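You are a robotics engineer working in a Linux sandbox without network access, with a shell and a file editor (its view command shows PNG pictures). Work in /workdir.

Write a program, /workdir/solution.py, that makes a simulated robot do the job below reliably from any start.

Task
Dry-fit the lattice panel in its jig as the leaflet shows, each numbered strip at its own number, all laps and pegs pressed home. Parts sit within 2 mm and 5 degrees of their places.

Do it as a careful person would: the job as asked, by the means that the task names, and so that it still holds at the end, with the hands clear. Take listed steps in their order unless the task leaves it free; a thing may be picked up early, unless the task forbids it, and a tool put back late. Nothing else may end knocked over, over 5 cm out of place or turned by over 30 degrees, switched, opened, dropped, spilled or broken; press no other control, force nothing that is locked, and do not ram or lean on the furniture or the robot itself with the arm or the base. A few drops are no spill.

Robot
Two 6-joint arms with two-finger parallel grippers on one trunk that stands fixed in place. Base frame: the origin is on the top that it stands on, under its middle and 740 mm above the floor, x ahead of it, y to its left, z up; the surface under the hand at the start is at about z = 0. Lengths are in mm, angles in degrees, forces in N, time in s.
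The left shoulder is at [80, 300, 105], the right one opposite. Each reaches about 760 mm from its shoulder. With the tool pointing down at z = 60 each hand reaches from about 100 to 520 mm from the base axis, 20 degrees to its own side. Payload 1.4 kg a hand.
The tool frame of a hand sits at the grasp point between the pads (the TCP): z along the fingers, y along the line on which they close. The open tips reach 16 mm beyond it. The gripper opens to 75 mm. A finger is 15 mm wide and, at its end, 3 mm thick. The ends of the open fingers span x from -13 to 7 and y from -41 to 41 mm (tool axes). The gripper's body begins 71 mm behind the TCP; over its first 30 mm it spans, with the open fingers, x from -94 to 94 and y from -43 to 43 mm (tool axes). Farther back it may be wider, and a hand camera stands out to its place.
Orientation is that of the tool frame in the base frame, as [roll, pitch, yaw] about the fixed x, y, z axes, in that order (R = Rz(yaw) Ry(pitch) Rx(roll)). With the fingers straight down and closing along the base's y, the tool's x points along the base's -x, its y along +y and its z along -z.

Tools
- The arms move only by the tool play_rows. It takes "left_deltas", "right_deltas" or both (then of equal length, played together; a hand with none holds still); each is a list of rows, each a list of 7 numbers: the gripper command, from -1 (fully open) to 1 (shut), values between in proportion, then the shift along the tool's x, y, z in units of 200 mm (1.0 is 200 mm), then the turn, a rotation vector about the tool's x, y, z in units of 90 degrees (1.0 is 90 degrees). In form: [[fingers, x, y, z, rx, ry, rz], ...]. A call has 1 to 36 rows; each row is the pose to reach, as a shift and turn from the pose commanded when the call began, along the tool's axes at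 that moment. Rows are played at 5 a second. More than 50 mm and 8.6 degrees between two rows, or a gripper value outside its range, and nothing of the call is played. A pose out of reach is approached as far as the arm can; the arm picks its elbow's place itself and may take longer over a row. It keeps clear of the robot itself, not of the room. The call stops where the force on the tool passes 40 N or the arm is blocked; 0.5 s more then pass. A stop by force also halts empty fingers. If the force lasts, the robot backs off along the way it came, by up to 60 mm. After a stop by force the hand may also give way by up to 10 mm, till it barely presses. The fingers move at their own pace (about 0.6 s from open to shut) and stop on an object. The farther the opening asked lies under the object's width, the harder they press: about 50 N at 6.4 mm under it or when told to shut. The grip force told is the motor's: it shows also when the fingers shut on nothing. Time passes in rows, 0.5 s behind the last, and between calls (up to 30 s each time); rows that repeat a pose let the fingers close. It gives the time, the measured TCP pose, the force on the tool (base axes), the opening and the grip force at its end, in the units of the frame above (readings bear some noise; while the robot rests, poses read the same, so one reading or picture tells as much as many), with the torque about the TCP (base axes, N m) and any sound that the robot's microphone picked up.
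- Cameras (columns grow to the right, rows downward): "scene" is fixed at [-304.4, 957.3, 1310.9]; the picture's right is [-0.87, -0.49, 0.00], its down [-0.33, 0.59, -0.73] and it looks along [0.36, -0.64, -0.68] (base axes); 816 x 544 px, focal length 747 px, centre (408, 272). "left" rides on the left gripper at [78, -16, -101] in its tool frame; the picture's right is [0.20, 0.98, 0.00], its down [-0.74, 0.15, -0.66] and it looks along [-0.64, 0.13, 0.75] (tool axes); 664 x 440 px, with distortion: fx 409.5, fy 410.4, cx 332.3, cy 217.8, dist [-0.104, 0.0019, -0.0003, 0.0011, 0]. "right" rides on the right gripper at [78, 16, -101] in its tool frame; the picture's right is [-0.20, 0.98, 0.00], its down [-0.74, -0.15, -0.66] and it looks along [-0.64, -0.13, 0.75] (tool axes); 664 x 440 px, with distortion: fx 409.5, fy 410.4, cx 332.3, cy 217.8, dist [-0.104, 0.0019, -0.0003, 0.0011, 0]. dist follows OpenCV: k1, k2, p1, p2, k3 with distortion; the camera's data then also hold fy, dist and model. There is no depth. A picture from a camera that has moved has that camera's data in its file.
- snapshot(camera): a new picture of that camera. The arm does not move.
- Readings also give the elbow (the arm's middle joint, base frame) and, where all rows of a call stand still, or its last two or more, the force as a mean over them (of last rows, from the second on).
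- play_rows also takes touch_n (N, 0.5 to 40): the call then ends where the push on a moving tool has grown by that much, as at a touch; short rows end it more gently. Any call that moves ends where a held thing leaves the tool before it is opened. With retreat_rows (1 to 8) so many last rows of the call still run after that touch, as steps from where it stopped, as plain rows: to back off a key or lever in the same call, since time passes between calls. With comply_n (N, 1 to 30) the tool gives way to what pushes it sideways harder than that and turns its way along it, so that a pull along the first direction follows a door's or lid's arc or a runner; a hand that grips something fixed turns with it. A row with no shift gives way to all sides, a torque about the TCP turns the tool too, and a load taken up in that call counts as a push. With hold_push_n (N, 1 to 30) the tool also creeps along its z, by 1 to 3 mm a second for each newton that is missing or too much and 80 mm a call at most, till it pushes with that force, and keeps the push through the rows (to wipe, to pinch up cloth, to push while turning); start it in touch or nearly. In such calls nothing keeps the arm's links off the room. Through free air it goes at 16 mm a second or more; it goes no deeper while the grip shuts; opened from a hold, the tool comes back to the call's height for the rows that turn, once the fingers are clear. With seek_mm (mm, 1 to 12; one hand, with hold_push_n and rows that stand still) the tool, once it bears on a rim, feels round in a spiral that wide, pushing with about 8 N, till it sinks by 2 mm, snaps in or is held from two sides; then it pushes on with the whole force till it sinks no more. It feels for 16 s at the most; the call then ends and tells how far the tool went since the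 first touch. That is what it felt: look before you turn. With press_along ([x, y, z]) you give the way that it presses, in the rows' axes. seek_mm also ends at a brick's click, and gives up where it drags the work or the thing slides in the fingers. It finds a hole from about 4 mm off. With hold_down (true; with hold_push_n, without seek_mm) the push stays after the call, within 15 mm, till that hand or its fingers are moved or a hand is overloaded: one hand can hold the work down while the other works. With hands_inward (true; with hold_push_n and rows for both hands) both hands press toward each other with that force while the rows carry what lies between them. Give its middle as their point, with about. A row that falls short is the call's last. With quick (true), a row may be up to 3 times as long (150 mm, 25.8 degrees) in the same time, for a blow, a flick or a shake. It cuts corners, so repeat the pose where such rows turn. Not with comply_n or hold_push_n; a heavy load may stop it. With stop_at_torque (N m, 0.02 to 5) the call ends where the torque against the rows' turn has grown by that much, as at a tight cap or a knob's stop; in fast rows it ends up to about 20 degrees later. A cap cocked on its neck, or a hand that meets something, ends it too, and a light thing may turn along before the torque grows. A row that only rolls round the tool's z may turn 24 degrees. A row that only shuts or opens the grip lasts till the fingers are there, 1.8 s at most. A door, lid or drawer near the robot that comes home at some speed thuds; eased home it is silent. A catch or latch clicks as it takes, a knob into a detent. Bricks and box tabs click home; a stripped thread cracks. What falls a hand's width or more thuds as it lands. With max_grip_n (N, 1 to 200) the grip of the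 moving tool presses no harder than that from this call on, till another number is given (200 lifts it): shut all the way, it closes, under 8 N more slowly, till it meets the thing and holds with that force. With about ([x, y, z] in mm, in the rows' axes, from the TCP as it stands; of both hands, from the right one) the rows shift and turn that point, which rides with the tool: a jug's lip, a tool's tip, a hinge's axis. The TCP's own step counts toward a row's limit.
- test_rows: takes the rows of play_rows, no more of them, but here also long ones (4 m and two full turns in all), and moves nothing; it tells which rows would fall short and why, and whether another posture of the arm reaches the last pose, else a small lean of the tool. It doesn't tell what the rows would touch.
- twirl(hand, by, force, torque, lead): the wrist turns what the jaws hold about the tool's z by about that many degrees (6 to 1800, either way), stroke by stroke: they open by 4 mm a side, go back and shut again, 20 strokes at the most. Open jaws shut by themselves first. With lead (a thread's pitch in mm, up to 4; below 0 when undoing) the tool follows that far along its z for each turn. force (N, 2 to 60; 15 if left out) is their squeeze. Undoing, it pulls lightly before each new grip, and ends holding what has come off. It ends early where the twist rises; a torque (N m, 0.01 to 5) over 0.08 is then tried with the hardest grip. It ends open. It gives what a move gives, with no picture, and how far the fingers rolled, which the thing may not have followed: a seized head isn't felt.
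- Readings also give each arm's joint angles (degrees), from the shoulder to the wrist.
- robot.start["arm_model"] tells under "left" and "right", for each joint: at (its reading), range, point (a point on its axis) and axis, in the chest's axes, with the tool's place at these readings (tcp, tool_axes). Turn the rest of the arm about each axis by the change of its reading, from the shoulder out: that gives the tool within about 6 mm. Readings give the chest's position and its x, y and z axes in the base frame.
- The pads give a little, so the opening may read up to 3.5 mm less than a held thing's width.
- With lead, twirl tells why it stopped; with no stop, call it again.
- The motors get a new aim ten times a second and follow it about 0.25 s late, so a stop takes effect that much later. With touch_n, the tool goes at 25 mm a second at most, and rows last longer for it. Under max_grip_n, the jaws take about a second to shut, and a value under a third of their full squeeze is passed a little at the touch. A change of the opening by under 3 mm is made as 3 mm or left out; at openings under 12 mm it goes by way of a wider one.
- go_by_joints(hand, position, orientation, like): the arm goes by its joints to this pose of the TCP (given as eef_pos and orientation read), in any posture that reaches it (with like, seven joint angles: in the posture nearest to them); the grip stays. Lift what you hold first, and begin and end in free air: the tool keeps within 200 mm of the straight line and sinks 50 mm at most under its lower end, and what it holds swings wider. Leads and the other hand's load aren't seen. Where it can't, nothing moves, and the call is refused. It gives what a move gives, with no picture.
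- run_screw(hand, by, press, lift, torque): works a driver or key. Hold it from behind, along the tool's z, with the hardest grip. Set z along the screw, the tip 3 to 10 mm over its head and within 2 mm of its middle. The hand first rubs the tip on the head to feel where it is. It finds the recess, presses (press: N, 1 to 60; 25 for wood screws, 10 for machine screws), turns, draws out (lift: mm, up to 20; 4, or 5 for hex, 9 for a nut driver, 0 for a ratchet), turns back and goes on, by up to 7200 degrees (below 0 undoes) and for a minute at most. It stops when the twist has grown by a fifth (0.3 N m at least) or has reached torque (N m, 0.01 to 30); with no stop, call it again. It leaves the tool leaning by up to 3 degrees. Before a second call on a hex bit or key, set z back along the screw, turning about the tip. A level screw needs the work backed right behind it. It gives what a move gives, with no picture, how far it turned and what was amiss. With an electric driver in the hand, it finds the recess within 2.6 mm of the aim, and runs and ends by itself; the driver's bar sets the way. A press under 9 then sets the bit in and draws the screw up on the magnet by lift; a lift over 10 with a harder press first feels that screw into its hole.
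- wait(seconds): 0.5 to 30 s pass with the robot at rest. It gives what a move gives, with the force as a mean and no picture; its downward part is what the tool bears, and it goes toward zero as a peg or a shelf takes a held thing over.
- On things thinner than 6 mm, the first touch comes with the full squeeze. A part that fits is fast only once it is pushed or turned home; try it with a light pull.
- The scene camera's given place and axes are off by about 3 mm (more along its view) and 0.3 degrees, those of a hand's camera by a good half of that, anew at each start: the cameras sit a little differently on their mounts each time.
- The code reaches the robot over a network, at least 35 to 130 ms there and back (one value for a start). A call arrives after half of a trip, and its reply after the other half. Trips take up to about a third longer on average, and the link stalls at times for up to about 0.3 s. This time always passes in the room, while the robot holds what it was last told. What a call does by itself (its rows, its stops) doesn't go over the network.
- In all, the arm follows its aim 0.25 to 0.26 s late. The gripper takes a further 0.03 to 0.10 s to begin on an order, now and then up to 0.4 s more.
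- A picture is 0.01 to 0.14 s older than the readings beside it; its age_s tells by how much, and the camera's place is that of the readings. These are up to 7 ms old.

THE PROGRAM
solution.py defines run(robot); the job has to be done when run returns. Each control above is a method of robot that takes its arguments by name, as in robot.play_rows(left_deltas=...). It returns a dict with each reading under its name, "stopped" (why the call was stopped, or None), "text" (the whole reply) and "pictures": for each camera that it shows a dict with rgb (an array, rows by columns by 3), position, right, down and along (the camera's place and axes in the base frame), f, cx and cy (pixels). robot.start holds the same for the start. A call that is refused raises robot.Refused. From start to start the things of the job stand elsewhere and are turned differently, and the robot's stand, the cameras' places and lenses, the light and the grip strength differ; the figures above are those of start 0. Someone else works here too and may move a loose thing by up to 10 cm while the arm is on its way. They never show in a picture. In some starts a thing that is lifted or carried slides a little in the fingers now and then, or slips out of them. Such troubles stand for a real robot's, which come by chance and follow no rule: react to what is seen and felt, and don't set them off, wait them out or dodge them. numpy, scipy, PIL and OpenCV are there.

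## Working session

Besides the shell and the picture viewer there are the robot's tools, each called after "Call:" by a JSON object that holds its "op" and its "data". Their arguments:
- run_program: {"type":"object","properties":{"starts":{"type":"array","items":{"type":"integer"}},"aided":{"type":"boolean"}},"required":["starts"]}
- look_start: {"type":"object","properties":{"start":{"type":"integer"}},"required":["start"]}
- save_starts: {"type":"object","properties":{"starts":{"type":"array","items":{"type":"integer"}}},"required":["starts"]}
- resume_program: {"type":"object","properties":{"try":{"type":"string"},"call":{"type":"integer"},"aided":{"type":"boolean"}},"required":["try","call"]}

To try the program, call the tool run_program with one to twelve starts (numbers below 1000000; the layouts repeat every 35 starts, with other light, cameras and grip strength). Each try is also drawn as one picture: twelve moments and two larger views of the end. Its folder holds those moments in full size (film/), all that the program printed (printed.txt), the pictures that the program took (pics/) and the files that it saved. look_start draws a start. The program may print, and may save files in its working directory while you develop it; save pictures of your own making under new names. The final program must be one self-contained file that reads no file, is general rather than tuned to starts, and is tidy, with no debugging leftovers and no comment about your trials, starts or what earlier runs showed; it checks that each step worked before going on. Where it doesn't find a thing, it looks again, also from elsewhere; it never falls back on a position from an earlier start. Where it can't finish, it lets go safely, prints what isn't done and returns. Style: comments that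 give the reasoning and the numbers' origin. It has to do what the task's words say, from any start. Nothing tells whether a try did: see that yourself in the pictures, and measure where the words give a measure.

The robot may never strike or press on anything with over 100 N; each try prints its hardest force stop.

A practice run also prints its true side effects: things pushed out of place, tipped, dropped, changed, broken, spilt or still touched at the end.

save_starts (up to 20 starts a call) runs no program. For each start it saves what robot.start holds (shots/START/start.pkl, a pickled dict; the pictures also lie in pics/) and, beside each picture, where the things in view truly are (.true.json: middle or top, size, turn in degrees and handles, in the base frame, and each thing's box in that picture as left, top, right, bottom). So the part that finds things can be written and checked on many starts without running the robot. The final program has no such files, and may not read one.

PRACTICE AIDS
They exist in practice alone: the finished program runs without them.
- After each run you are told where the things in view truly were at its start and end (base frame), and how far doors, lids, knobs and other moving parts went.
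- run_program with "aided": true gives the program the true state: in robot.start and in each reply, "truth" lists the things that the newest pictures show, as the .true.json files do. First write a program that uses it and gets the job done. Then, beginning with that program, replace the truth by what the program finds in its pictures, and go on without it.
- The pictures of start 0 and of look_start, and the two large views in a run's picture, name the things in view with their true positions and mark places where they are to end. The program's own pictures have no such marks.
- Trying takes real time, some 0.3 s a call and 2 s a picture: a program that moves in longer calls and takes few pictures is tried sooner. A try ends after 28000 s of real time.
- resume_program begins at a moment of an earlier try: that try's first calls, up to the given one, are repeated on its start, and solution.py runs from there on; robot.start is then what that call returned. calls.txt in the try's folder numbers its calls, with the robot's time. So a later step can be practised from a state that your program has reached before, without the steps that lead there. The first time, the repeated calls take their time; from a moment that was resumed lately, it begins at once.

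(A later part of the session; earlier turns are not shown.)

View /workdir/runs/003_start5/pics/000_scene.png

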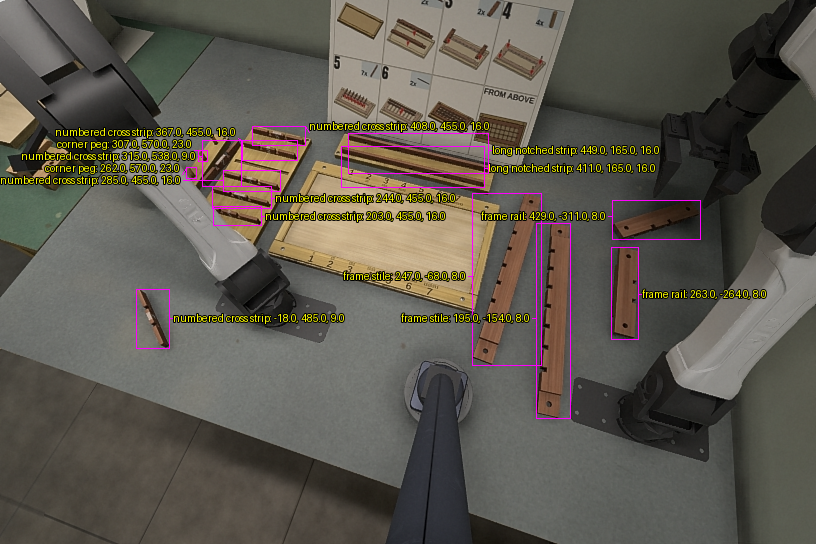

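```bash
cd /workdir; sed -n '121,$p' tmp/truth.txt; grep -l "head pan" -r shots/*/start.pkl | tr '\n' ' '
```

```text
== 20 L [397.8, 295.9, 117.0] R [397.4, -296.2, 119.6] cam [-272.   391.4  744.7] 581.3 [0.1, 0.0, 104.9]
    corner peg (267,220,23|-90) (312,220,23|-90) (357,220,23|-90)
    frame rail (393,-648,8|-96) (528,-652,8|-46)
    frame stile (374,-453,8|-173) (468,-527,8|178)
    long notched strip (461,-185,16|-90) (499,-185,16|-90)
    numbered cross strip (101,98,9|88) (253,105,16|-90) (306,189,9|-4) (335,105,16|-90) (376,105,16|-90) (417,105,16|-90) (458,105,16|-90)
== 21 L [395.3, 295.4, 115.5] R [396.5, -296.3, 120.5] cam [-251.4  341.8  948.3] 611.2 [0.0, -0.1, 105.0]
    corner peg (167,220,23|-90) (212,220,23|-90) (257,220,23|-90)
    frame rail (40,-544,8|76) (352,-662,8|-128)
    frame stile (264,-504,8|0) (271,-441,8|1)
    long notched strip (361,-185,16|-90) (399,-185,16|-90)
    numbered cross strip (-75,-68,9|96) (67,-40,9|84) (232,13,9|-177) (235,105,16|-90) (276,105,16|-90) (317,105,16|-90) (358,105,16|-90)
== 22 L [397.1, 295.5, 108.6] R [304.6, -296.3, 126.8] cam [-743.9  866.7 1343.4] 747.3 [0.1, -0.2, 105.0]
    corner peg (117,170,23|-90) (162,170,23|-90) (207,170,23|-90) (252,170,23|-90)
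    frame rail (141,-711,8|-157)
    frame stile (98,-470,8|8) (243,-565,8|8)
    long notched strip (283,-200,9|92) (349,-235,16|-90)
    numbered cross strip (-92,25,9|-72) (103,55,16|-90) (144,55,16|-90) (185,55,16|-90) (226,55,16|-90) (267,55,16|-90) (308,55,16|-90)
== 23 L [395.3, 295.5, 113.6] R [398.0, -295.9, 120.3] cam [-64.6 314.1 986.1] 502.0 [0.2, -0.1, 105.0]
    corner peg (168,220,23|-90) (213,220,23|-90) (258,220,23|-90)
    frame rail (22,-554,8|111) (239,-644,8|101)
    frame stile (286,-426,8|3) (338,-508,8|179)
    long notched strip (361,-185,16|-90) (399,-185,16|-90)
    numbered cross strip (-36,74,9|-170) (67,175,9|0) (194,105,16|-90) (235,105,16|-90) (276,105,16|-90) (317,105,16|-90) (358,105,16|-90)
== 24 L [395.9, 296.0, 109.5] R [398.5, -296.2, 119.3] cam [-24.  617.8 809.2] 608.1 [0.1, -0.2, 104.9]
    corner peg (267,370,23|-90) (312,370,23|-90) (357,370,23|-90)
    frame rail (135,-456,8|68) (528,-497,8|151)
    frame stile (395,-290,8|-4) (470,-372,8|3)
    long notched strip (461,-35,16|-90) (499,-35,16|-90)
    numbered cross strip (88,94,9|144) (253,255,16|-90) (294,255,16|-90) (335,255,16|-90) (376,255,16|-90) (417,255,16|-90) (458,255,16|-90)
== 25 L [397.6, 296.3, 114.0] R [396.0, -296.0, 120.4] cam [-344.2 1047.3 1276.6] 747.3 [0.3, 0.0, 105.0]
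    corner peg (267,220,23|-90) (312,220,23|-90) (357,220,23|-90) (402,220,23|-90)
    frame rail (319,-635,8|1) (500,-657,8|153)
    frame stile (310,-421,8|-2) (371,-483,8|0)
    long notched strip (461,-185,16|-90) (499,-185,16|-90)
    numbered cross strip (109,121,9|56) (253,105,16|-90) (335,105,16|-90) (376,105,16|-90) (417,105,16|-90) (458,105,16|-90)
== 26 L [397.7, 296.1, 123.0] R [399.1, -295.9, 126.7] cam [-721.1 1065.9 1040.3] 747.3 [0.0, -0.0, 105.1]
    corner peg (267,220,23|-90) (312,220,23|-90) (357,220,23|-90)
    frame rail (244,-567,8|2) (483,-644,8|-173)
    frame stile (110,-496,8|-179) (267,-426,8|2)
    long notched strip (461,-185,16|-90) (499,-185,16|-90)
    numbered cross strip (90,75,9|-104) (253,105,16|-90) (294,105,16|-90) (335,105,16|-90) (376,105,16|-90) (417,105,16|-90) (458,105,16|-90)
== 27 L [231.8, 609.9, 105.9] R [397.3, -296.4, 130.4] cam [ -86.3 -346.1  987.8] 524.3 [-0.0, 0.0, 104.9]
    corner peg (267,520,23|-90) (312,520,23|-90)
    frame rail (189,-345,8|64) (491,-314,8|21)
    frame stile (330,-131,8|-4) (360,-196,8|2)
    hold-down arm (255,788,16|-90)
    long notched strip (461,115,16|-90) (499,115,16|-90)
    numbered cross strip (156,522,9|-162) (253,405,16|-90) (311,322,9|8) (335,405,16|-90) (376,405,16|-90) (417,405,16|-90) (458,405,16|-90)
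== 28 L [398.0, 295.7, 119.9] R [396.8, -296.1, 125.7] cam [-267.  1360.1  689.5] 747.3 [0.0, -0.2, 105.0]
    corner peg (267,220,23|-90) (312,220,23|-90) (357,220,23|-90)
    frame rail (179,-554,8|-4) (493,-572,8|10)
    frame stile (272,-673,8|-13) (487,-483,8|5)
    long notched strip (461,-185,16|-90) (499,-185,16|-90)
    numbered cross strip (142,-20,9|-156) (253,105,16|-90) (294,105,16|-90) (335,105,16|-90) (376,105,16|-90) (417,105,16|-90) (582,70,9|173)
== 29 L [397.0, 295.2, 115.1] R [397.6, -296.2, 119.9] cam [-483.   948.9 1396.8] 747.3 [0.1, -0.1, 105.0]
    corner peg (217,270,23|-90) (262,270,23|-90) (307,270,23|-90)
    frame rail (226,-571,8|156) (565,-546,8|-125)
    frame stile (81,-450,8|0) (310,-380,8|0)
    long notched strip (411,-135,16|-90) (449,-135,16|-90)
    numbered cross strip (162,155,16|-90) (203,155,16|-90) (268,69,9|171) (285,155,16|-90) (326,155,16|-90) (367,155,16|-90) (408,155,16|-90)
== 30 L [392.9, 295.7, 115.6] R [396.4, -296.5, 120.5] cam [-185.6  854.6  994.6] 742.2 [-0.1, 0.1, 105.0]
    corner peg (267,370,23|-90) (312,370,23|-90) (357,370,23|-90)
    frame rail (317,-521,8|-97) (610,-463,8|140)
    frame stile (351,-280,8|-1) (356,-348,8|1)
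    long notched strip (461,-35,16|-90) (499,-35,16|-90)
    numbered cross strip (44,94,9|-10) (253,255,16|-90) (294,255,16|-90) (335,255,16|-90) (376,255,16|-90) (421,176,9|177) (458,255,16|-90)
== 31 L [396.8, 295.8, 115.2] R [397.5, -296.4, 120.3] cam [-450.3  798.3 1401.1] 747.3 [-0.0, -0.0, 105.1]
    corner peg (267,270,23|-90) (312,270,23|-90) (357,270,23|-90)
    frame rail (88,-468,8|-3) (250,-621,8|154)
    frame stile (360,-380,8|0) (512,-479,8|-1)
    long notched strip (461,-135,16|-90) (499,-135,16|-90)
    numbered cross strip (76,87,9|102) (253,155,16|-90) (294,155,16|-90) (335,155,16|-90) (376,155,16|-90) (417,155,16|-90) (458,155,16|-90)
== 32 L [398.2, 295.2, 115.7] R [396.4, -295.8, 121.7] cam [-416.   995.6 1233.4] 747.3 [-0.1, 0.0, 105.1]
    corner peg (267,320,23|-90) (312,320,23|-90) (357,320,23|-90)
    frame rail (122,-510,8|74) (308,-493,8|-17)
    frame stile (417,-342,8|5) (515,-416,8|-179)
    long notched strip (434,-140,9|-89) (499,-85,16|-90)
    numbered cross strip (122,205,9|-89) (253,205,16|-90) (294,205,16|-90) (335,205,16|-90) (376,205,16|-90) (417,205,16|-90) (458,205,16|-90)
== 33 L [212.8, 619.4, 113.3] R [396.7, -296.1, 120.2] cam [  74.8   28.7 1152.6] 681.7 [0.2, 0.2, 105.0]
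    corner peg (267,520,23|-90) (312,520,23|-90) (357,520,23|-90)
    frame rail (345,-339,8|-3) (415,-283,8|-1)
    frame stile (244,-125,8|173) (303,-202,8|2)
    long notched strip (461,115,16|-90) (499,115,16|-90)
    numbered cross strip (135,340,9|95) (253,405,16|-90) (294,405,16|-90) (335,405,16|-90) (376,405,16|-90) (417,405,16|-90) (458,405,16|-90)
== 34 L [396.9, 295.6, 115.4] R [397.0, -296.2, 120.3] cam [-260.3 1088.7 1308.8] 747.3 [-0.0, 0.1, 105.1]
    corner peg (267,320,23|-90) (312,320,23|-90) (357,320,23|-90)
    frame rail (178,-456,8|-103) (443,-429,8|-171)
    frame stile (360,-330,8|0) (462,-584,8|-164)
    long notched strip (461,-85,16|-90) (499,-85,16|-90)
    numbered cross strip (120,55,9|159) (253,205,16|-90) (294,205,16|-90) (335,205,16|-90) (376,205,16|-90) (417,205,16|-90) (458,205,16|-90)
shots/5/start.pkl 
```

```bash
cd /workdir; mkdir -p dev; cat > dev/base.py <<'EOF'
import numpy as np, cv2, pickle, json, time
from scipy.spatial.transform import Rotation as Rot
np.set_printoptions(precision=2, suppress=True, linewidth=200)
def rpy(o): return Rot.from_euler('xyz', o, degrees=True).as_matrix()
def down(yaw=0., pitch=0., roll=0.):
    return (Rot.from_euler('z', yaw, degrees=True)*Rot.from_euler('y', -pitch, degrees=True)*Rot.from_euler('x', roll, degrees=True)).as_matrix() @ np.diag([-1., 1, -1])
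LOG=[]
class Arm:
    def __init__(s, robot, side):
        s.r=robot; s.side=side; s.last=robot.start
        s.p=np.array(robot.start[side+'_eef_pos'],float); s.R=rpy(robot.start[side+'_orientation']); s.g=-1.
    def read(s): return np.array(s.last[s.side+'_eef_pos']), rpy(s.last[s.side+'_orientation'])
    def play(s, poses, **kw):
        rows=[]
        for p,R,g in poses:
            rows.append([float(g)]+list(map(float,s.R.T@(p-s.p)/200))+list(map(float,Rot.from_matrix(s.R.T@R).as_rotvec()/(np.pi/2))))
        s.last=s.r.play_rows(**{s.side+'_deltas':rows},**kw)
        s.p,s.R,s.g=poses[-1][0].copy(),poses[-1][1].copy(),poses[-1][2]
        LOG.append(dict(side=s.side,cmd=(s.p.copy(),s.R.copy(),s.g),kw=kw,rep={k:v for k,v in s.last.items() if k!='pictures'}))
        return s.last
    def go(s,p=None,R=None,g=None,step=40,rstep=7.5,hold=0,**kw):
        p=s.p if p is None else np.array(p,float); R=s.R if R is None else R; g=s.g if g is None else g
        rv=Rot.from_matrix(s.R.T@R).as_rotvec()
        n=max(1,int(np.ceil(max(np.linalg.norm(p-s.p)/step,np.degrees(np.linalg.norm(rv))/rstep))))
        poses=[(s.p+(p-s.p)*k/n, s.R@Rot.from_rotvec(rv*k/n).as_matrix(), g) for k in range(1,n+1)]+[(p,R,g)]*hold
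        while poses:
            r=s.play(poses[:36],**kw); poses=poses[36:]
            if r['stopped']: break
        return r
    def show(s,tag=''):
        p,R=s.read()
        print(tag,s.side,'t',s.last['clock'],'cmd',s.p,'err',p-s.p,'rot',np.degrees(Rot.from_matrix(R@s.R.T).as_rotvec()),'F',s.last[s.side+'_contact_force'],'open',s.last[s.side+'_opening'],s.last[s.side+'_finger_force'],s.last['stopped'])
    def snap(s,cam=None):
        r=s.r.snapshot(camera=cam or s.side)
        LOG.append(dict(side=s.side,cmd=(s.p.copy(),s.R.copy(),s.g),snap=cam or s.side,rep=r))
        return r
def dump(): pickle.dump(LOG,open('log.pkl','wb'))
EOF
cat > dev/e1.py <<'EOF'
def run(robot):
    L=Arm(robot,'left'); R=Arm(robot,'right')
    print(robot.start.keys()); print(robot.start.get('truth'))
    r=R.go([380,-296,250],down()); R.show(); print(r['text']); print(r.keys(), r['pictures'].keys())
    r=R.snap(); print(r['text']); print(r.get('truth'))
    for y in (-280,-185,-90):
        R.go([470,y,260],down(0,30)); R.show(); R.snap()
        R.go([470,y,170],down(0,30)); R.show(); R.snap()
    R.go([330,-185,260],down(0,-20)); R.show(); R.snap()
    R.go([330,-185,200],down(0,-20)); R.show(); R.snap()
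    R.go([330,-480,200],down(0,-20)); R.show(); R.snap()
    R.go([330,-480,100],down(0,0)); R.show(); R.snap()
    L.go([330,140,200],down(0,-20)); L.show(); L.snap()
    L.go([330,140,100],down(0,0)); L.show(); L.snap()
    L.snap('scene')
    dump()
EOF
cat dev/base.py dev/e1.py > solution.py
```

```text
(no output)
```

Call:
{"op": "run_program", "data": {"starts": [0], "aided": true}}

```text
start 0: the program ran to its end; ended at 18 s after 27 calls; force stops 1, the hardest at 52 N; side effects: panel peg3 is still touched; picture: runs/004_start0/film.png
truly, at the start (base frame, mm): frame stile middle [369.0, -467.0, 8.0], turned 3.0 degrees; frame rail middle [231.0, -585.0, 8.0], turned 168.0 degrees; frame stile middle [518.0, -535.0, 8.0], turned 0.0 degrees; frame rail middle [445.0, -674.0, 8.0], turned -120.0 degrees; numbered cross strip middle [96.0, 164.0, 9.0], turned 19.0 degrees; numbered cross strip middle [253.0, 105.0, 16.0], turned -90.0 degrees; numbered cross strip middle [376.0, 105.0, 16.0], turned -90.0 degrees; numbered cross strip middle [434.0, 194.0, 9.0], turned 174.0 degrees; numbered cross strip middle [458.0, 105.0, 16.0], turned -90.0 degrees; long notched strip middle [461.0, -185.0, 16.0], turned -90.0 degrees; long notched strip middle [499.0, -185.0, 16.0], turned -90.0 degrees; corner peg middle [267.0, 220.0, 23.0], turned -90.0 degrees; corner peg middle [312.0, 220.0, 23.0], turned -90.0 degrees; corner peg middle [357.0, 220.0, 23.0], turned -90.0 degrees; corner peg middle [402.0, 220.0, 23.0], turned -90.0 degrees; star knob middle [360.0, 478.0, 12.0], turned -90.0 degrees
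truly, at the end (base frame, mm): frame stile middle [370.0, -473.0, 8.0], turned 4.0 degrees; frame rail middle [231.0, -585.0, 8.0], turned 168.0 degrees; frame stile middle [518.0, -535.0, 8.0], turned 0.0 degrees; frame rail middle [445.0, -674.0, 8.0], turned -120.0 degrees; numbered cross strip middle [96.0, 164.0, 9.0], turned 19.0 degrees; numbered cross strip middle [253.0, 105.0, 16.0], turned -90.0 degrees; numbered cross strip middle [294.0, 105.0, 16.0], turned -90.0 degrees; numbered cross strip middle [335.0, 105.0, 16.0], turned -90.0 degrees; numbered cross strip middle [376.0, 105.0, 16.0], turned -90.0 degrees; numbered cross strip middle [434.0, 194.0, 9.0], turned 174.0 degrees; numbered cross strip middle [458.0, 105.0, 16.0], turned -90.0 degrees; long notched strip middle [461.0, -185.0, 16.0], turned -90.0 degrees; long notched strip middle [499.0, -185.0, 16.0], turned -90.0 degrees; corner peg middle [267.0, 220.0, 23.0], turned -90.0 degrees; corner peg middle [312.0, 220.0, 23.0], turned -90.0 degrees; corner peg middle [357.0, 220.0, 23.0], turned -90.0 degrees
: 0, 'foot_top_z': [7.0, 25.0]}, {'name': 'long notched strip', 'centre': [499.0, -185.0, 16.0], 'size': [295.0, 6.0, 18.0], 'yaw': -90.0, 'tilt': 0, 'foot_top_z': [7.0, 25.0]}, {'name': 'corner peg', 'centre': [267.0, 220.0, 23.0], 'size': [8.0, 8.0, 35.0], 'yaw': -90.0, 'tilt': 0, 'foot_top_z': [5.0, 40.0]}, {'name': 'corner peg', 'centre': [312.0, 220.0, 23.0], 'size': [8.0, 8.0, 35.0], 'yaw': -90.0, 'tilt': 0, 'foot_top_z': [5.0, 40.0]}, {'name': 'corner peg', 'centre': [357.0, 220.0, 23.0], 'size': [8.0, 8.0, 35.0], 'yaw': -90.0, 'tilt': 0, 'foot_top_z': [5.0, 40.0]}, {'name': 'corner peg', 'centre': [402.0, 220.0, 23.0], 'size': [8.0, 8.0, 35.0], 'yaw': -90.0, 'tilt': 0, 'foot_top_z':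 [5.0, 40.0]}, {'name': 'star knob', 'centre': [360.0, 478.0, 12.0], 'size': [35.0, 40.0, 24.0], 'yaw': -90.0, 'tilt': 0, 'foot_top_z': [0.0, 24.0]}]
 right t 2.4 cmd [ 470. -280.  260.] err [  11.7   -0.5 -104.6] rot [0.35 1.8  0.29] F [0.5, -0.2, 0.2] open 74.9 0.0 None
 right t 3.6 cmd [ 470. -280.  170.] err [ 11.2  -0.8 -94.8] rot [0.43 0.7  0.35] F [-0.1, -0.9, 0.6] open 74.9 0.1 None
 right t 5.0 cmd [ 470. -185.  260.] err [ 10.9  -1.4 -99.4] rot [0.52 1.1  0.39] F [-3.2, -2.0, -1.5] open 74.9 0.0 None
 right t 6.2 cmd [ 470. -185.  170.] err [ 12.4  -0.3 -94.5] rot [0.69 0.5  0.4 ] F [-1.3, -0.6, 0.8] open 74.9 0.0 None
 right t 7.6 cmd [470. -90. 260.] err [ 10.1  -2.1 -99.4] rot [0.61 1.   0.34] F [-3.2, -1.6, -2.1] open 74.9 0.1 None
 right t 8.8 cmd [470. -90. 170.] err [  12.3   -0.7 -101.9] rot [0.08 1.3  0.25] F [1.0, 0.0, 1.3] open 74.9 0.0 None
 right t 10.5 cmd [ 330. -185.  260.] err [  57.7   31.9 -132.7] rot [ -0.01 -16.8   -0.1 ] F [-3.1, -0.8, -2.1] open 74.9 0.1 None
 right t 11.5 cmd [ 330. -185.  200.] err [  77.2   34.4 -124. ] rot [  0.3  -17.4   -0.06] F [-1.3, -1.1, 0.7] open 74.9 0.1 None
 right t 13.8 cmd [ 330. -480.  200.] err [  77.    36.1 -128.3] rot [  0.36 -17.2   -0.28] F [-4.4, 1.9, -0.7] open 74.9 0.0 None
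 right t 15.2 cmd [ 330. -480.  100.] err [ 97.4  26.4 -81.3] rot [ -2.07 -12.19  -0.91] F [-1.0, -0.1, -0.3] open 74.9 0.0 stopped in row 3 (right hand): the force on the tool passed its limit at 52 N (the readings are from after the stop); the commanded pose is now the measured one
 left t 16.2 cmd [330. 140. 200.] err [ 49.9 123.1 -66. ] rot [ -0.22 -15.    -0.16] F [-1.1, -0.4, 0.2] open 74.9 0.1 None
 left t 17.4 cmd [330. 140. 100.] err [ 75.6 119.6 -47.4] rot [ -1.48 -15.7   -0.11] F [-2.0, 0.3, 8.5] open 74.9 0.0 None
```

```bash
cd /workdir/runs/004_start0; ls . pics | head -60; cut -c1-600 printed.txt | grep -v "^\[{" | head -70; cut -c1-300 calls.txt | head -10
```

```text
.:
calls.txt
film
film.png
log.pkl
pics
printed.txt
solution.py

pics:
000_left.json
000_left.png
000_right.json
000_right.png
000_scene.json
000_scene.png
002_right.json
002_right.png
004_right.json
004_right.png
006_right.json
006_right.png
008_right.json
008_right.png
011_right.json
011_right.png
013_right.json
013_right.png
015_right.json
015_right.png
018_right.json
018_right.png
020_right.json
020_right.png
022_right.json
022_right.png
024_right.json
024_right.png
027_left.json
027_left.png
029_left.json
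029_left.png
030_scene.json
030_scene.png
dict_keys(['stopped', 'text', 'clock', 'left_eef_pos', 'left_orientation', 'left_contact_force', 'left_ft_torque', 'left_opening', 'left_finger_force', 'left_joint angles', 'left_elbow', 'right_eef_pos', 'right_orientation', 'right_contact_force', 'right_ft_torque', 'right_opening', 'right_finger_force', 'right_joint angles', 'right_elbow', 'chest position', 'chest axes', 'truth', 'pictures', 'arm_model'])
 right t 1.0 cmd [ 380. -296.  250.] err [  12.7    0.5 -105.8] rot [ 0.3  1.9 -0. ] F [1.0, 0.0, -0.7] open 74.9 0.0 None
clock: 1.0
left_eef_pos: [393.6, 295.7, 115.2]
left_orientation: [-179.6, -1.7, 180.0]
left_contact_force: [-0.4, -0.3, 0.0]
left_ft_torque: [0.03, -0.01, -0.01]
left_opening: 74.9
left_finger_force: 0.1
left_joint angles: [0.5, 25.3, 0.0, 76.1, 80.4, 89.6, 0.5]
left_elbow: [193.0, 299.0, 344.1]
right_eef_pos: [392.7, -295.5, 144.2]
right_orientation: [179.7, -1.9, 180.0]
right_contact_force: [1.0, 0.0, -0.7]
right_ft_torque: [0.02, 0.01, 0.02]
right_opening: 74.9
right_finger_force: 0.0
right_joint angles: [0.5, 26.0, 0.0, 68.5, 87.4, 89.7, 0.5]
right_elbow: [195.8, -299.0, 342.2]
right hand out of reach, approached as far as the arm can: row 2 (row 2: joint 4 at its end (1 is at the shoulder); short by 35.0 mm and 0.0 degrees)
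right joints allow a turn about the tool's z of: [120.0, -120.0]
chest position: [0.2, 0.2, 105.2]
chest axes: [[1.0, 0.0, 0.0], [0.0, 1.0, 0.0], [0.0, 0.0, 1.0]]
dict_keys(['stopped', 'text', 'clock', 'left_eef_pos', 'left_orientation', 'left_contact_force', 'left_ft_torque', 'left_opening', 'left_finger_force', 'left_joint angles', 'left_elbow', 'right_eef_pos', 'right_orientation', 'right_contact_force', 'right_ft_torque', 'right_opening', 'right_finger_force', 'right_joint angles', 'right_elbow', 'right hand out of reach, approached as far as the arm can', "right joints allow a turn about the tool's z of", 'chest position', 'chest axes', 'truth', 'pictures']) dict_keys([])
taken
 right t 2.4 cmd [ 470. -280.  260.] err [  11.7   -0.5 -104.6] rot [0.35 1.8  0.29] F [0.5, -0.2, 0.2] open 74.9 0.0 None
 right t 3.6 cmd [ 470. -280.  170.] err [ 11.2  -0.8 -94.8] rot [0.43 0.7  0.35] F [-0.1, -0.9, 0.6] open 74.9 0.1 None
 right t 5.0 cmd [ 470. -185.  260.] err [ 10.9  -1.4 -99.4] rot [0.52 1.1  0.39] F [-3.2, -2.0, -1.5] open 74.9 0.0 None
 right t 6.2 cmd [ 470. -185.  170.] err [ 12.4  -0.3 -94.5] rot [0.69 0.5  0.4 ] F [-1.3, -0.6, 0.8] open 74.9 0.0 None
 right t 7.6 cmd [470. -90. 260.] err [ 10.1  -2.1 -99.4] rot [0.61 1.   0.34] F [-3.2, -1.6, -2.1] open 74.9 0.1 None
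 right t 8.8 cmd [470. -90. 170.] err [  12.3   -0.7 -101.9] rot [0.08 1.3  0.25] F [1.0, 0.0, 1.3] open 74.9 0.0 None
 right t 10.5 cmd [ 330. -185.  260.] err [  57.7   31.9 -132.7] rot [ -0.01 -16.8   -0.1 ] F [-3.1, -0.8, -2.1] open 74.9 0.1 None
 right t 11.5 cmd [ 330. -185.  200.] err [  77.2   34.4 -124. ] rot [  0.3  -17.4   -0.06] F [-1.3, -1.1, 0.7] open 74.9 0.1 None
 right t 13.8 cmd [ 330. -480.  200.] err [  77.    36.1 -128.3] rot [  0.36 -17.2   -0.28] F [-4.4, 1.9, -0.7] open 74.9 0.0 None
 right t 15.2 cmd [ 330. -480.  100.] err [ 97.4  26.4 -81.3] rot [ -2.07 -12.19  -0.91] F [-1.0, -0.1, -0.3] open 74.9 0.0 stopped in row 3 (right hand): the force on the tool passed its limit at 52 N (the readings are from after the stop); the commanded pose is now the measured one
 left t 16.2 cmd [330. 140. 200.] err [ 49.9 123.1 -66. ] rot [ -0.22 -15.    -0.16] F [-1.1, -0.4, 0.2] open 74.9 0.1 None
 left t 17.4 cmd [330. 140. 100.] err [ 75.6 119.6 -47.4] rot [ -1.48 -15.7   -0.11] F [-2.0, 0.3, 8.5] open 74.9 0.0 None
1 1.0 s play_rows
2 1.0 s snapshot
3 2.4 s play_rows
4 2.4 s snapshot
5 3.6 s play_rows
6 3.6 s snapshot
7 5.0 s play_rows
8 5.0 s snapshot
9 6.2 s play_rows
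10 6.2 s snapshot
```

```bash
cd /workdir; cat > dev/mont.py <<'EOF'
import sys,cv2,numpy as np
# usage: mont.py out cols scale rot files...
out,cols,sc,rot=sys.argv[1],int(sys.argv[2]),float(sys.argv[3]),int(sys.argv[4])
ims=[]
for f in sys.argv[5:]:
    im=cv2.imread(f)
    if rot: im=cv2.rotate(im,cv2.ROTATE_180)
    im=cv2.resize(im,None,fx=sc,fy=sc,interpolation=cv2.INTER_CUBIC if sc>1 else cv2.INTER_AREA)
    cv2.putText(im,f.split('/')[-1],(4,14),0,0.5,(0,255,255),1); ims.append(im)
h=max(i.shape[0] for i in ims); w=max(i.shape[1] for i in ims)
ims=[cv2.copyMakeBorder(i,0,h-i.shape[0],0,w-i.shape[1],0) for i in ims]
while len(ims)%cols: ims.append(np.zeros_like(ims[0]))
cv2.imwrite(out,np.vstack([np.hstack(ims[i:i+cols]) for i in range(0,len(ims),cols)]))
EOF
cd runs/004_start0/pics; python3 /workdir/dev/mont.py /workdir/tmp/a.png 2 1.2 1 004_right.png 008_right.png 011_right.png 013_right.png 018_right.png 020_right.png
```

```text
(no output)
```

View /workdir/tmp/a.png

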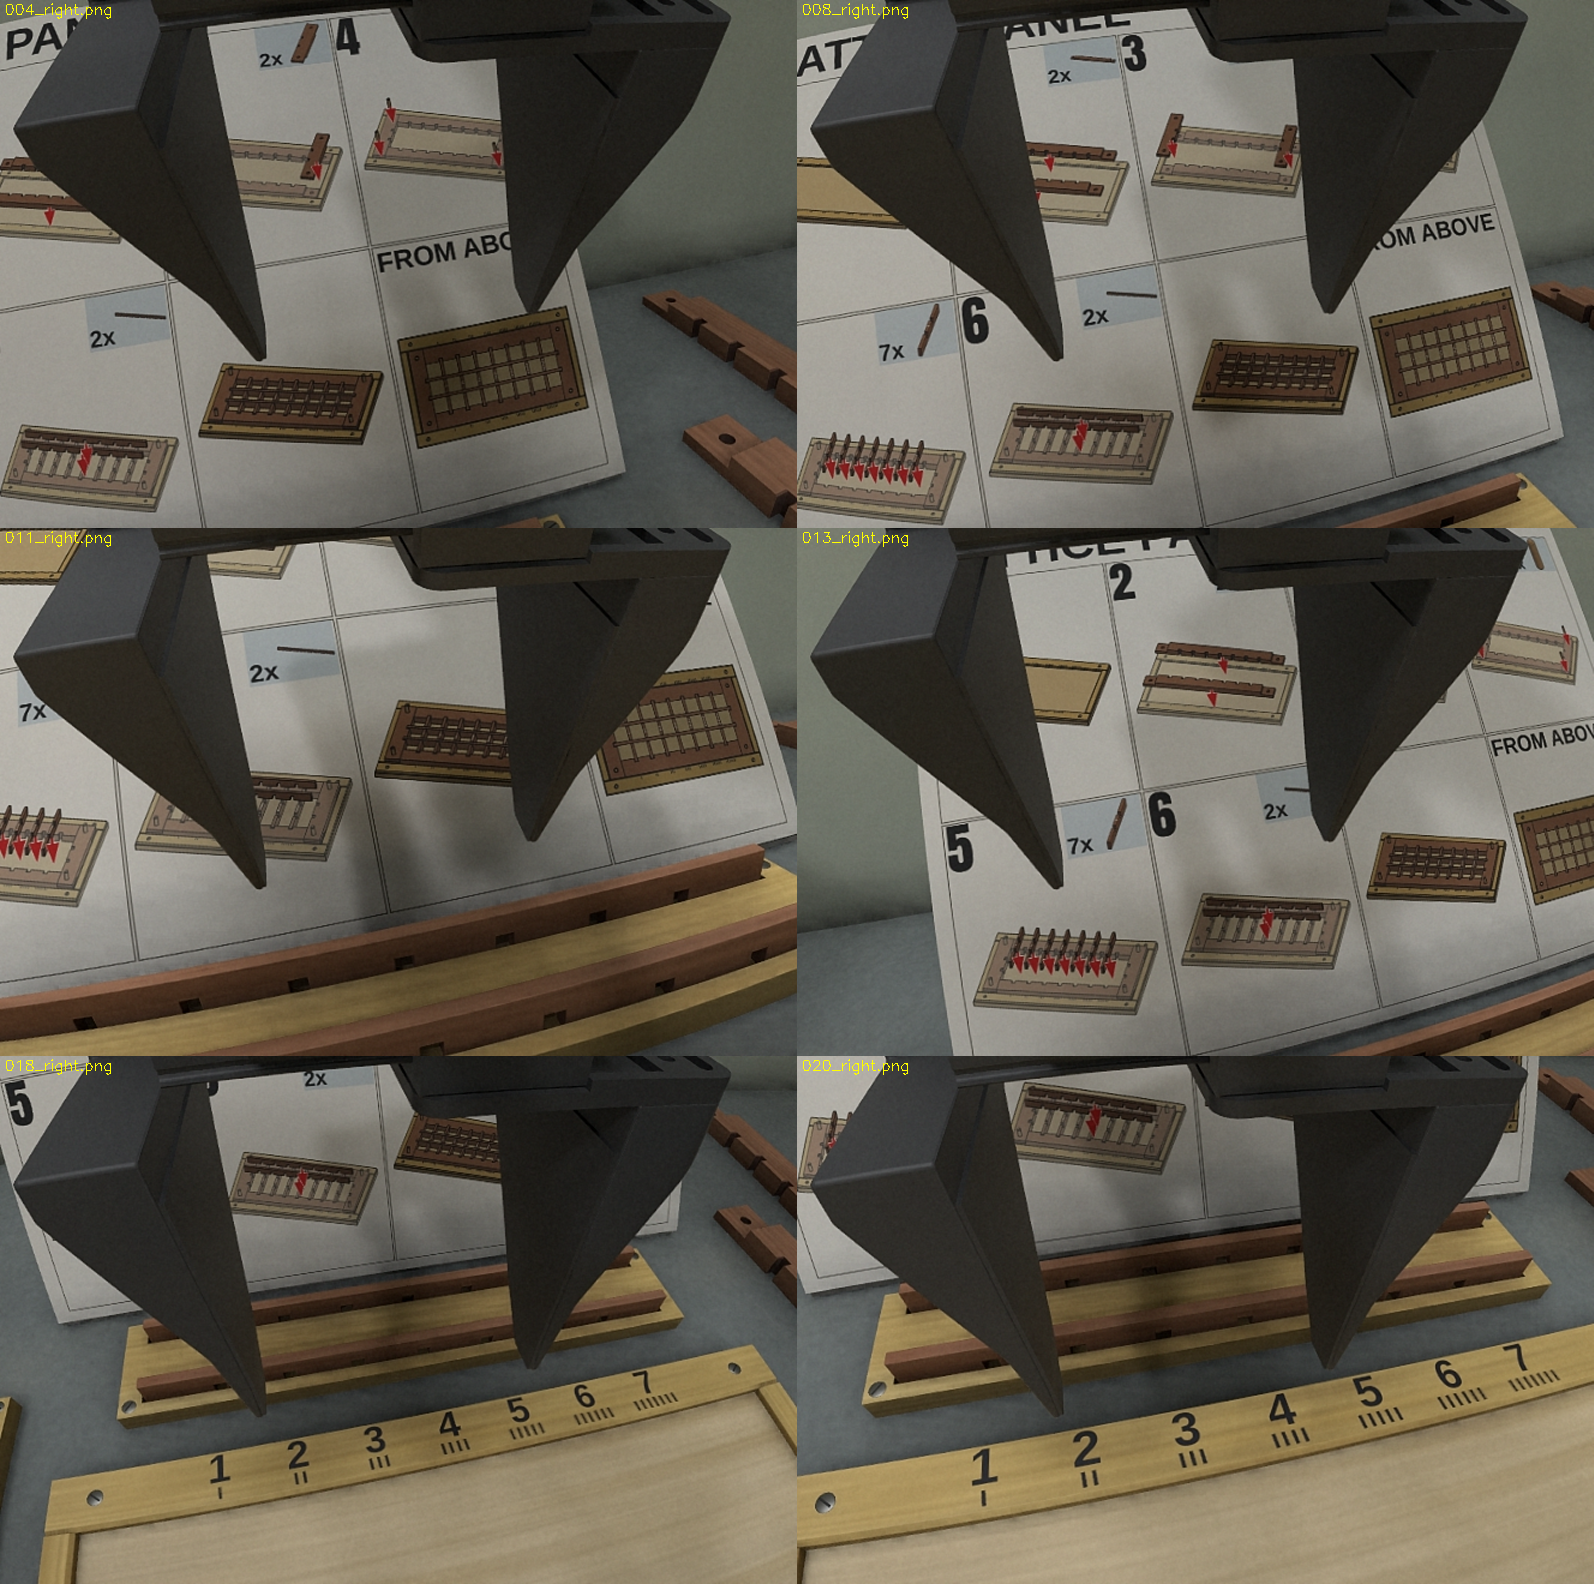

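```bash
cd /workdir; cat > dev/kin0.py <<'EOF'
import numpy as np, pickle, glob
from scipy.spatial.transform import Rotation as Rot
from scipy.optimize import least_squares
def rx(a): c,s=np.cos(a),np.sin(a); return np.array([[1,0,0],[0,c,-s],[0,s,c]])
def ry(a): c,s=np.cos(a),np.sin(a); return np.array([[c,0,s],[0,1,0],[-s,0,c]])
def rz(a): c,s=np.cos(a),np.sin(a); return np.array([[c,-s,0],[s,c,0],[0,0,1]])
def conv(q,side):
    s=1 if side=='left' else -1
    return np.radians([-s*q[0],q[1],q[3],q[4],s*(q[5]-90),s*q[6]])
def fk(a,side,P):
    s=1 if side=='left' else -1
    R=rz(a[0]); p=np.array([P[0],s*P[1],P[2]])+R@[P[3],0,0]
    R=R@ry(a[1]); p=p+R@[0,0,P[4]]
    R=R@ry(a[2]); p=p+R@[-P[5],0,P[6]]
    R=R@ry(a[3]-np.pi); p=p+R@[0,0,-P[7]]
    R=R@rx(a[4])@rz(a[5]); p=p+R@[-P[9],P[10],-P[8]]
    return p,R@np.diag([-1.,1,-1])
D=[]
for f in glob.glob('shots/*/start.pkl'):
    d=pickle.load(open(f,'rb'))
    for s in('left','right'): D.append((s,d[s+'_joint angles'],d[s+'_eef_pos'],d[s+'_orientation']))
for e in pickle.load(open('runs/004_start0/log.pkl','rb')):
    if 'snap' in e: continue
    d=e['rep']; s=e['side']; D+= [(s,d[s+'_joint angles'],d[s+'_eef_pos'],d[s+'_orientation'])]*3
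P0=np.array([60,300,105,20,264,60,245,74,166.3,44,0.])
def res(P):
    return np.concatenate([fk(conv(q,s),s,P)[0]-p for s,q,p,o in D]+[(P-P0)*0.3])
print(np.abs(res(P0)).max(), res(P0).std())
r=least_squares(res,P0); print(r.x.round(2), r.fun.std(), np.abs(r.fun).max())
print(max(np.degrees(Rot.from_matrix(fk(conv(q,s),s,P0)[1]@Rot.from_euler('xyz',o,degrees=True).as_matrix().T).magnitude()) for s,q,p,o in D))
# camera in tool
for side in('left','right'):
  out=[]
  for i in range(35):
    d=pickle.load(open(f'shots/{i}/start.pkl','rb')); c=d['pictures'][side]
    R=Rot.from_euler('xyz',d[side+'_orientation'],degrees=True).as_matrix(); p=np.array(d[side+'_eef_pos'])
    Rc=np.array([c['right'],c['down'],c['along']]).T
    out.append(np.r_[R.T@(c['position']-p),Rot.from_matrix(R.T@Rc).as_rotvec(degrees=True),c['f'],c['fy'],c['cx'],c['cy'],c['dist']])
  out=np.array(out); np.set_printoptions(precision=4,suppress=True,linewidth=200); print(out.mean(0)); print(out.std(0)); print(out[:4])
EOF
python3 dev/kin0.py; python3 -c "
import pickle
L=pickle.load(open('/workdir/runs/004_start0/log.pkl','rb'))
e=[e for e in L if 'snap' in e][0]; print(e['rep'].keys(), e['rep']['text'])
for e in L:
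    if 'snap' not in e: print([l for l in e['rep']['text'].split('\n') if 'reach' in l or 'stop' in l])
"
```

```text
0.6000694919804062 0.22193149101198612
[ 6.0000e+01  3.0001e+02  1.0527e+02  2.0440e+01  2.6374e+02  5.9670e+01
  2.4472e+02  7.3850e+01  1.6617e+02  4.4020e+01 -1.0000e-02] 0.2129611314602721 0.5841817513534124
0.17136408496012134
[  78.4774  -15.6436 -101.4543  -34.3539  -27.971    74.6997  409.5     410.4     332.3     217.8      -0.104     0.0019   -0.0003    0.0011    0.    ]
[0.1667 0.1586 0.1936 0.0662 0.07   0.0485 0.     0.     0.     0.     0.     0.     0.     0.     0.    ]
[[  78.4521  -15.9097 -101.6088  -34.2918  -27.9695   74.6801  409.5     410.4     332.3     217.8      -0.104     0.0019   -0.0003    0.0011    0.    ]
 [  78.2673  -15.6519 -101.6835  -34.4708  -27.9885   74.6756  409.5     410.4     332.3     217.8      -0.104     0.0019   -0.0003    0.0011    0.    ]
 [  78.2135  -15.9112 -101.8109  -34.3624  -27.851    74.7323  409.5     410.4     332.3     217.8      -0.104     0.0019   -0.0003    0.0011    0.    ]
 [  78.2467  -15.7095 -101.5764  -34.3103  -27.8964   74.6162  409.5     410.4     332.3     217.8      -0.104     0.0019   -0.0003    0.0011    0.    ]]
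[  78.3119   16.0503 -101.4523  -29.5141  -36.2475   96.8236  409.5     410.4     332.3     217.8      -0.104     0.0019   -0.0003    0.0011    0.    ]
[0.1397 0.1735 0.1599 0.0547 0.0747 0.0538 0.     0.     0.     0.     0.     0.     0.     0.     0.    ]
[[  78.3412   16.3013 -101.5745  -29.4974  -36.3474   96.8214  409.5     410.4     332.3     217.8      -0.104     0.0019   -0.0003    0.0011    0.    ]
 [  78.4818   16.2686 -101.4011  -29.6163  -36.3196   96.8298  409.5     410.4     332.3     217.8      -0.104     0.0019   -0.0003    0.0011    0.    ]
 [  78.1998   16.1391 -101.3836  -29.4985  -36.0837   96.8832  409.5     410.4     332.3     217.8      -0.104     0.0019   -0.0003    0.0011    0.    ]
 [  78.327    15.806  -101.421   -29.4901  -36.1893   96.8169  409.5     410.4     332.3     217.8      -0.104     0.0019   -0.0003    0.0011    0.    ]]
dict_keys(['stopped', 'text', 'taken', 'truth', 'pictures']) taken
['right hand out of reach, approached as far as the arm can: row 2 (row 2: joint 4 at its end (1 is at the shoulder); short by 35.0 mm and 0.0 degrees)']
[]
[]
[]
[]
[]
[]
['right hand out of reach, approached as far as the arm can: row 5 (row 5: joint 4 at its end (1 is at the shoulder); short by 13.0 mm and 3.0 degrees)']
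[]
[]
['stops so far: 1, the hardest at 52 N', 'stopped in row 3 (right hand): the force on the tool passed its limit at 52 N (the readings are from after the stop); the commanded pose is now the measured one']
['left hand out of reach, approached as far as the arm can: row 2 (row 2: joint 4 at its end (1 is at the shoulder); short by 35.0 mm and 4.0 degrees)', 'stops so far: 1, the hardest at 52 N']
['stops so far: 1, the hardest at 52 N']
```

```bash
cd /workdir; cat > dev/base.py <<'EOF'
import numpy as np, cv2, pickle, json, time
from scipy.spatial.transform import Rotation as Rot
np.set_printoptions(precision=2, suppress=True, linewidth=200)
def rpy(o): return Rot.from_euler('xyz', o, degrees=True).as_matrix()
def rx(a): c,s=np.cos(a),np.sin(a); return np.array([[1,0,0],[0,c,-s],[0,s,c]])
def ry(a): c,s=np.cos(a),np.sin(a); return np.array([[c,0,s],[0,1,0],[-s,0,c]])
def rz(a): c,s=np.cos(a),np.sin(a); return np.array([[c,-s,0],[s,c,0],[0,0,1]])
FLIP=np.diag([-1.,1,-1])
def down(yaw=0., pitch=0., roll=0.):
    return rz(np.radians(yaw))@ry(-np.radians(pitch))@rx(np.radians(roll))@FLIP
SG={'left':1,'right':-1}
def conv(q,side):
    s=SG[side]
    return np.radians([-s*q[0],q[1],q[3],q[4],s*(q[5]-90),s*q[6]])
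def fk(a,side):
    R=rz(a[0]); p=np.array([60,SG[side]*300,105.])+R@[20,0,0]
    R=R@ry(a[1]); p=p+R@[0,0,264]
    R=R@ry(a[2]); p=p+R@[-60,0,245]
    R=R@ry(a[3]-np.pi); p=p+R@[0,0,-74]
    R=R@rx(a[4])@rz(a[5]); p=p+R@[-44,0,-166.3]
    return p,R@FLIP
def ik(p,R,side):
    Q=R@FLIP; w=p-Q@[-44,0,-166.3]-[60,SG[side]*300,105.]
    a0=np.arctan2(w[1],w[0]); M=rz(-a0)@Q
    a4=np.arcsin(-M[1,2]); b=np.arctan2(M[0,2],M[2,2]); a5=np.arctan2(M[1,0],M[1,1])
    x=np.hypot(w[0],w[1])-20+74*np.sin(b); z=w[2]+74*np.cos(b)
    L2=np.hypot(60,245); c=(x*x+z*z-264**2-L2**2)/(2*264*L2)
    if abs(c)>1: return None
    e=np.arccos(c); a1=np.arctan2(x,z)-np.arctan2(L2*np.sin(e),264+L2*c); a2=e+np.arctan2(60,245)
    return np.array([a0,a1,a2,b+np.pi-a1-a2,a4,a5])
def margin(a,side):
    if a is None: return -99
    d=np.degrees(a); lo=np.array([-173 if side=='left' else -148,-88,20,-88,-88,-118]); hi=np.array([148 if side=='left' else 173,118,175,88,88,118])
    return min((d-lo).min(),(hi-d).min())
CAM={'left':(np.array([78.4,-15.8,-101.5]),Rot.from_rotvec([-34.354,-27.971,74.70],degrees=True).as_matrix()),
     'right':(np.array([78.4,15.9,-101.5]),Rot.from_rotvec([-29.514,-36.2475,96.824],degrees=True).as_matrix())}
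LOG=[]
class Arm:
    def __init__(s, robot, side):
        s.r=robot; s.side=side; s.last=robot.start
        s.p=np.array(robot.start[side+'_eef_pos'],float); s.R=rpy(robot.start[side+'_orientation']); s.g=-1.
    def sync(s,p=None,R=None):
        if p is not None: s.p,s.R=np.array(p,float),R
        s.last=s.r.go_by_joints(hand=s.side,position=list(map(float,s.p)),orientation=list(map(float,Rot.from_matrix(s.R).as_euler('xyz',degrees=True))))
    def read(s): return np.array(s.last[s.side+'_eef_pos']), rpy(s.last[s.side+'_orientation'])
    def play(s, poses, **kw):
        rows=[]
        for p,R,g in poses:
            rows.append([float(g)]+list(map(float,s.R.T@(p-s.p)/200))+list(map(float,Rot.from_matrix(s.R.T@R).as_rotvec()/(np.pi/2))))
        s.last=s.r.play_rows(**{s.side+'_deltas':rows},**kw)
        s.p,s.R,s.g=poses[-1][0].copy(),poses[-1][1].copy(),poses[-1][2]
        if 'out of reach' in s.last['text'] or s.last['stopped']:
            print('!!',[l for l in s.last['text'].split('\n') if 'reach' in l or 'stopped' in l]); s.p,s.R=s.read()
        LOG.append(dict(side=s.side,cmd=(s.p.copy(),s.R.copy(),s.g),kw=kw,rep={k:v for k,v in s.last.items() if k!='pictures'}))
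        return s.last
    def run(s,poses,**kw):
        while poses:
            r=s.play(poses[:36],**kw); poses=poses[36:]
            if r['stopped']: break
        return r
    def go(s,p=None,R=None,g=None,step=40,rstep=7.5,hold=0,**kw):
        p=s.p if p is None else np.array(p,float); R=s.R if R is None else R; g=s.g if g is None else g
        rv=Rot.from_matrix(s.R.T@R).as_rotvec()
        n=max(1,int(np.ceil(max(np.linalg.norm(p-s.p)/step,np.degrees(np.linalg.norm(rv))/rstep))))
        return s.run([(s.p+(p-s.p)*k/n, s.R@Rot.from_rotvec(rv*k/n).as_matrix(), g) for k in range(1,n+1)]+[(p,R,g)]*hold,**kw)
    def jpath(s,a0,a1,g):
        n=1
        while True:
            P=[fk(a0+(a1-a0)*k/n,s.side) for k in range(n+1)]
            if all(np.linalg.norm(b[0]-a[0])<45 and Rot.from_matrix(a[1].T@b[1]).magnitude()<np.radians(8) for a,b in zip(P,P[1:])): break
            n+=1
        return [(p,R,g) for p,R in P[1:]]
    def goj(s,a,g=None,hold=1,**kw):
        g=s.g if g is None else g
        P=s.jpath(ik(s.p,s.R,s.side),a,g)
        return s.run(P+P[-1:]*hold,**kw)
    def show(s,tag=''):
        p,R=s.read()
        print(tag,s.side,'t',s.last['clock'],'cmd',s.p,'err',p-s.p,'rot',np.degrees(Rot.from_matrix(R@s.R.T).as_rotvec()),'F',s.last[s.side+'_contact_force'],'open',s.last[s.side+'_opening'],s.last[s.side+'_finger_force'],s.last['stopped'])
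    def snap(s,cam=None):
        r=s.r.snapshot(camera=cam or s.side)
        LOG.append(dict(side=s.side,cmd=(s.p.copy(),s.R.copy(),s.g),snap=cam or s.side,rep=r,state={k:v for k,v in s.last.items() if k!='pictures'}))
        return r
def dump(): pickle.dump(LOG,open('log.pkl','wb'))
HULL=np.array([[x,y,z] for x in(-94,94) for y in(-43,43) for z in(-71,-130)]+[[0,41,16],[0,-41,16]])
def free(p,R,jig,zmin=55):
    H=p+HULL@R.T
    return H[:,2].min()>zmin and (H[:,0]-0.3*H[:,2]).max()<jig[0]+200 and np.abs(H[:,1]).max()<800 and H[:,0].min()>40
def sample_views(side,jig,targets,rng,a0,zmin=55,dist=(130,330)):
    out=[]
    for T in targets:
        for it in range(20000):
            R=down(rng.uniform(-170,170),rng.uniform(-25,25),rng.uniform(-15,15))
            Rc=R@CAM[side][1]; d=Rc@[rng.uniform(-.15,.15),rng.uniform(-.3,-.1),1]
            if d[2]>-0.75: continue
            c=np.array(T)-d*rng.uniform(*dist); p=c-R@CAM[side][0]
            a=ik(p,R,side)
            if margin(a,side)<4 or not free(p,R,jig,zmin): continue
            if all(free(*fk(a0+(a-a0)*k/10,side),jig,zmin-5) for k in range(1,10)):
                out.append(a); a0=a; break
    return out
EOF
cat > dev/e2.py <<'EOF'
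def run(robot):
    L=Arm(robot,'left'); R=Arm(robot,'right')
    ls=[t for t in robot.start['truth'] if t['name']=='long notched strip']
    far=max(ls,key=lambda t:t['centre'][0])['centre']; jig=np.array([far[0]-189,far[1],0])
    rng=np.random.default_rng(int(jig[1])+1000)
    for A in (R,L):
        A.sync(A.p+[0,0,5],A.R); A.show(); print(A.last['text'])
        home=ik(A.p,A.R,A.side); s=SG[A.side]
        T=[jig+[rng.choice([-95,95]),s*rng.uniform(-60,190),10] for i in range(22)]
        if A is L: T+=[jig+[rng.uniform(-100,150),290,10] for i in range(6)]+[jig+[rng.uniform(-40,90),405,10] for i in range(4)]
        else: T+=[np.array(t['centre'])+[dx,0,0] for t in robot.start['truth'] if t['name'].startswith('frame') for dx in ((-150,0,120) if 'stile' in t['name'] else (0,))]
        for a in sample_views(A.side,jig,T,rng,home):
            A.goj(a); A.show(); A.snap()
        A.goj(home)
    dump()
EOF
cat dev/base.py dev/e2.py > solution.py; python3 -c "
exec(open('dev/base.py').read())
rng=np.random.default_rng(0)
for i in range(5):
    a=np.radians([rng.uniform(-100,100),rng.uniform(0,60),rng.uniform(40,120),rng.uniform(0,80),rng.uniform(-50,50),rng.uniform(-100,100)])
    print(np.abs(ik(*fk(a,'left'),'left')-a).max())
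"
```

```text
5.551115123125783e-16
2.220446049250313e-16
2.498001805406602e-16
1.6653345369377348e-16
4.440892098500626e-16
```

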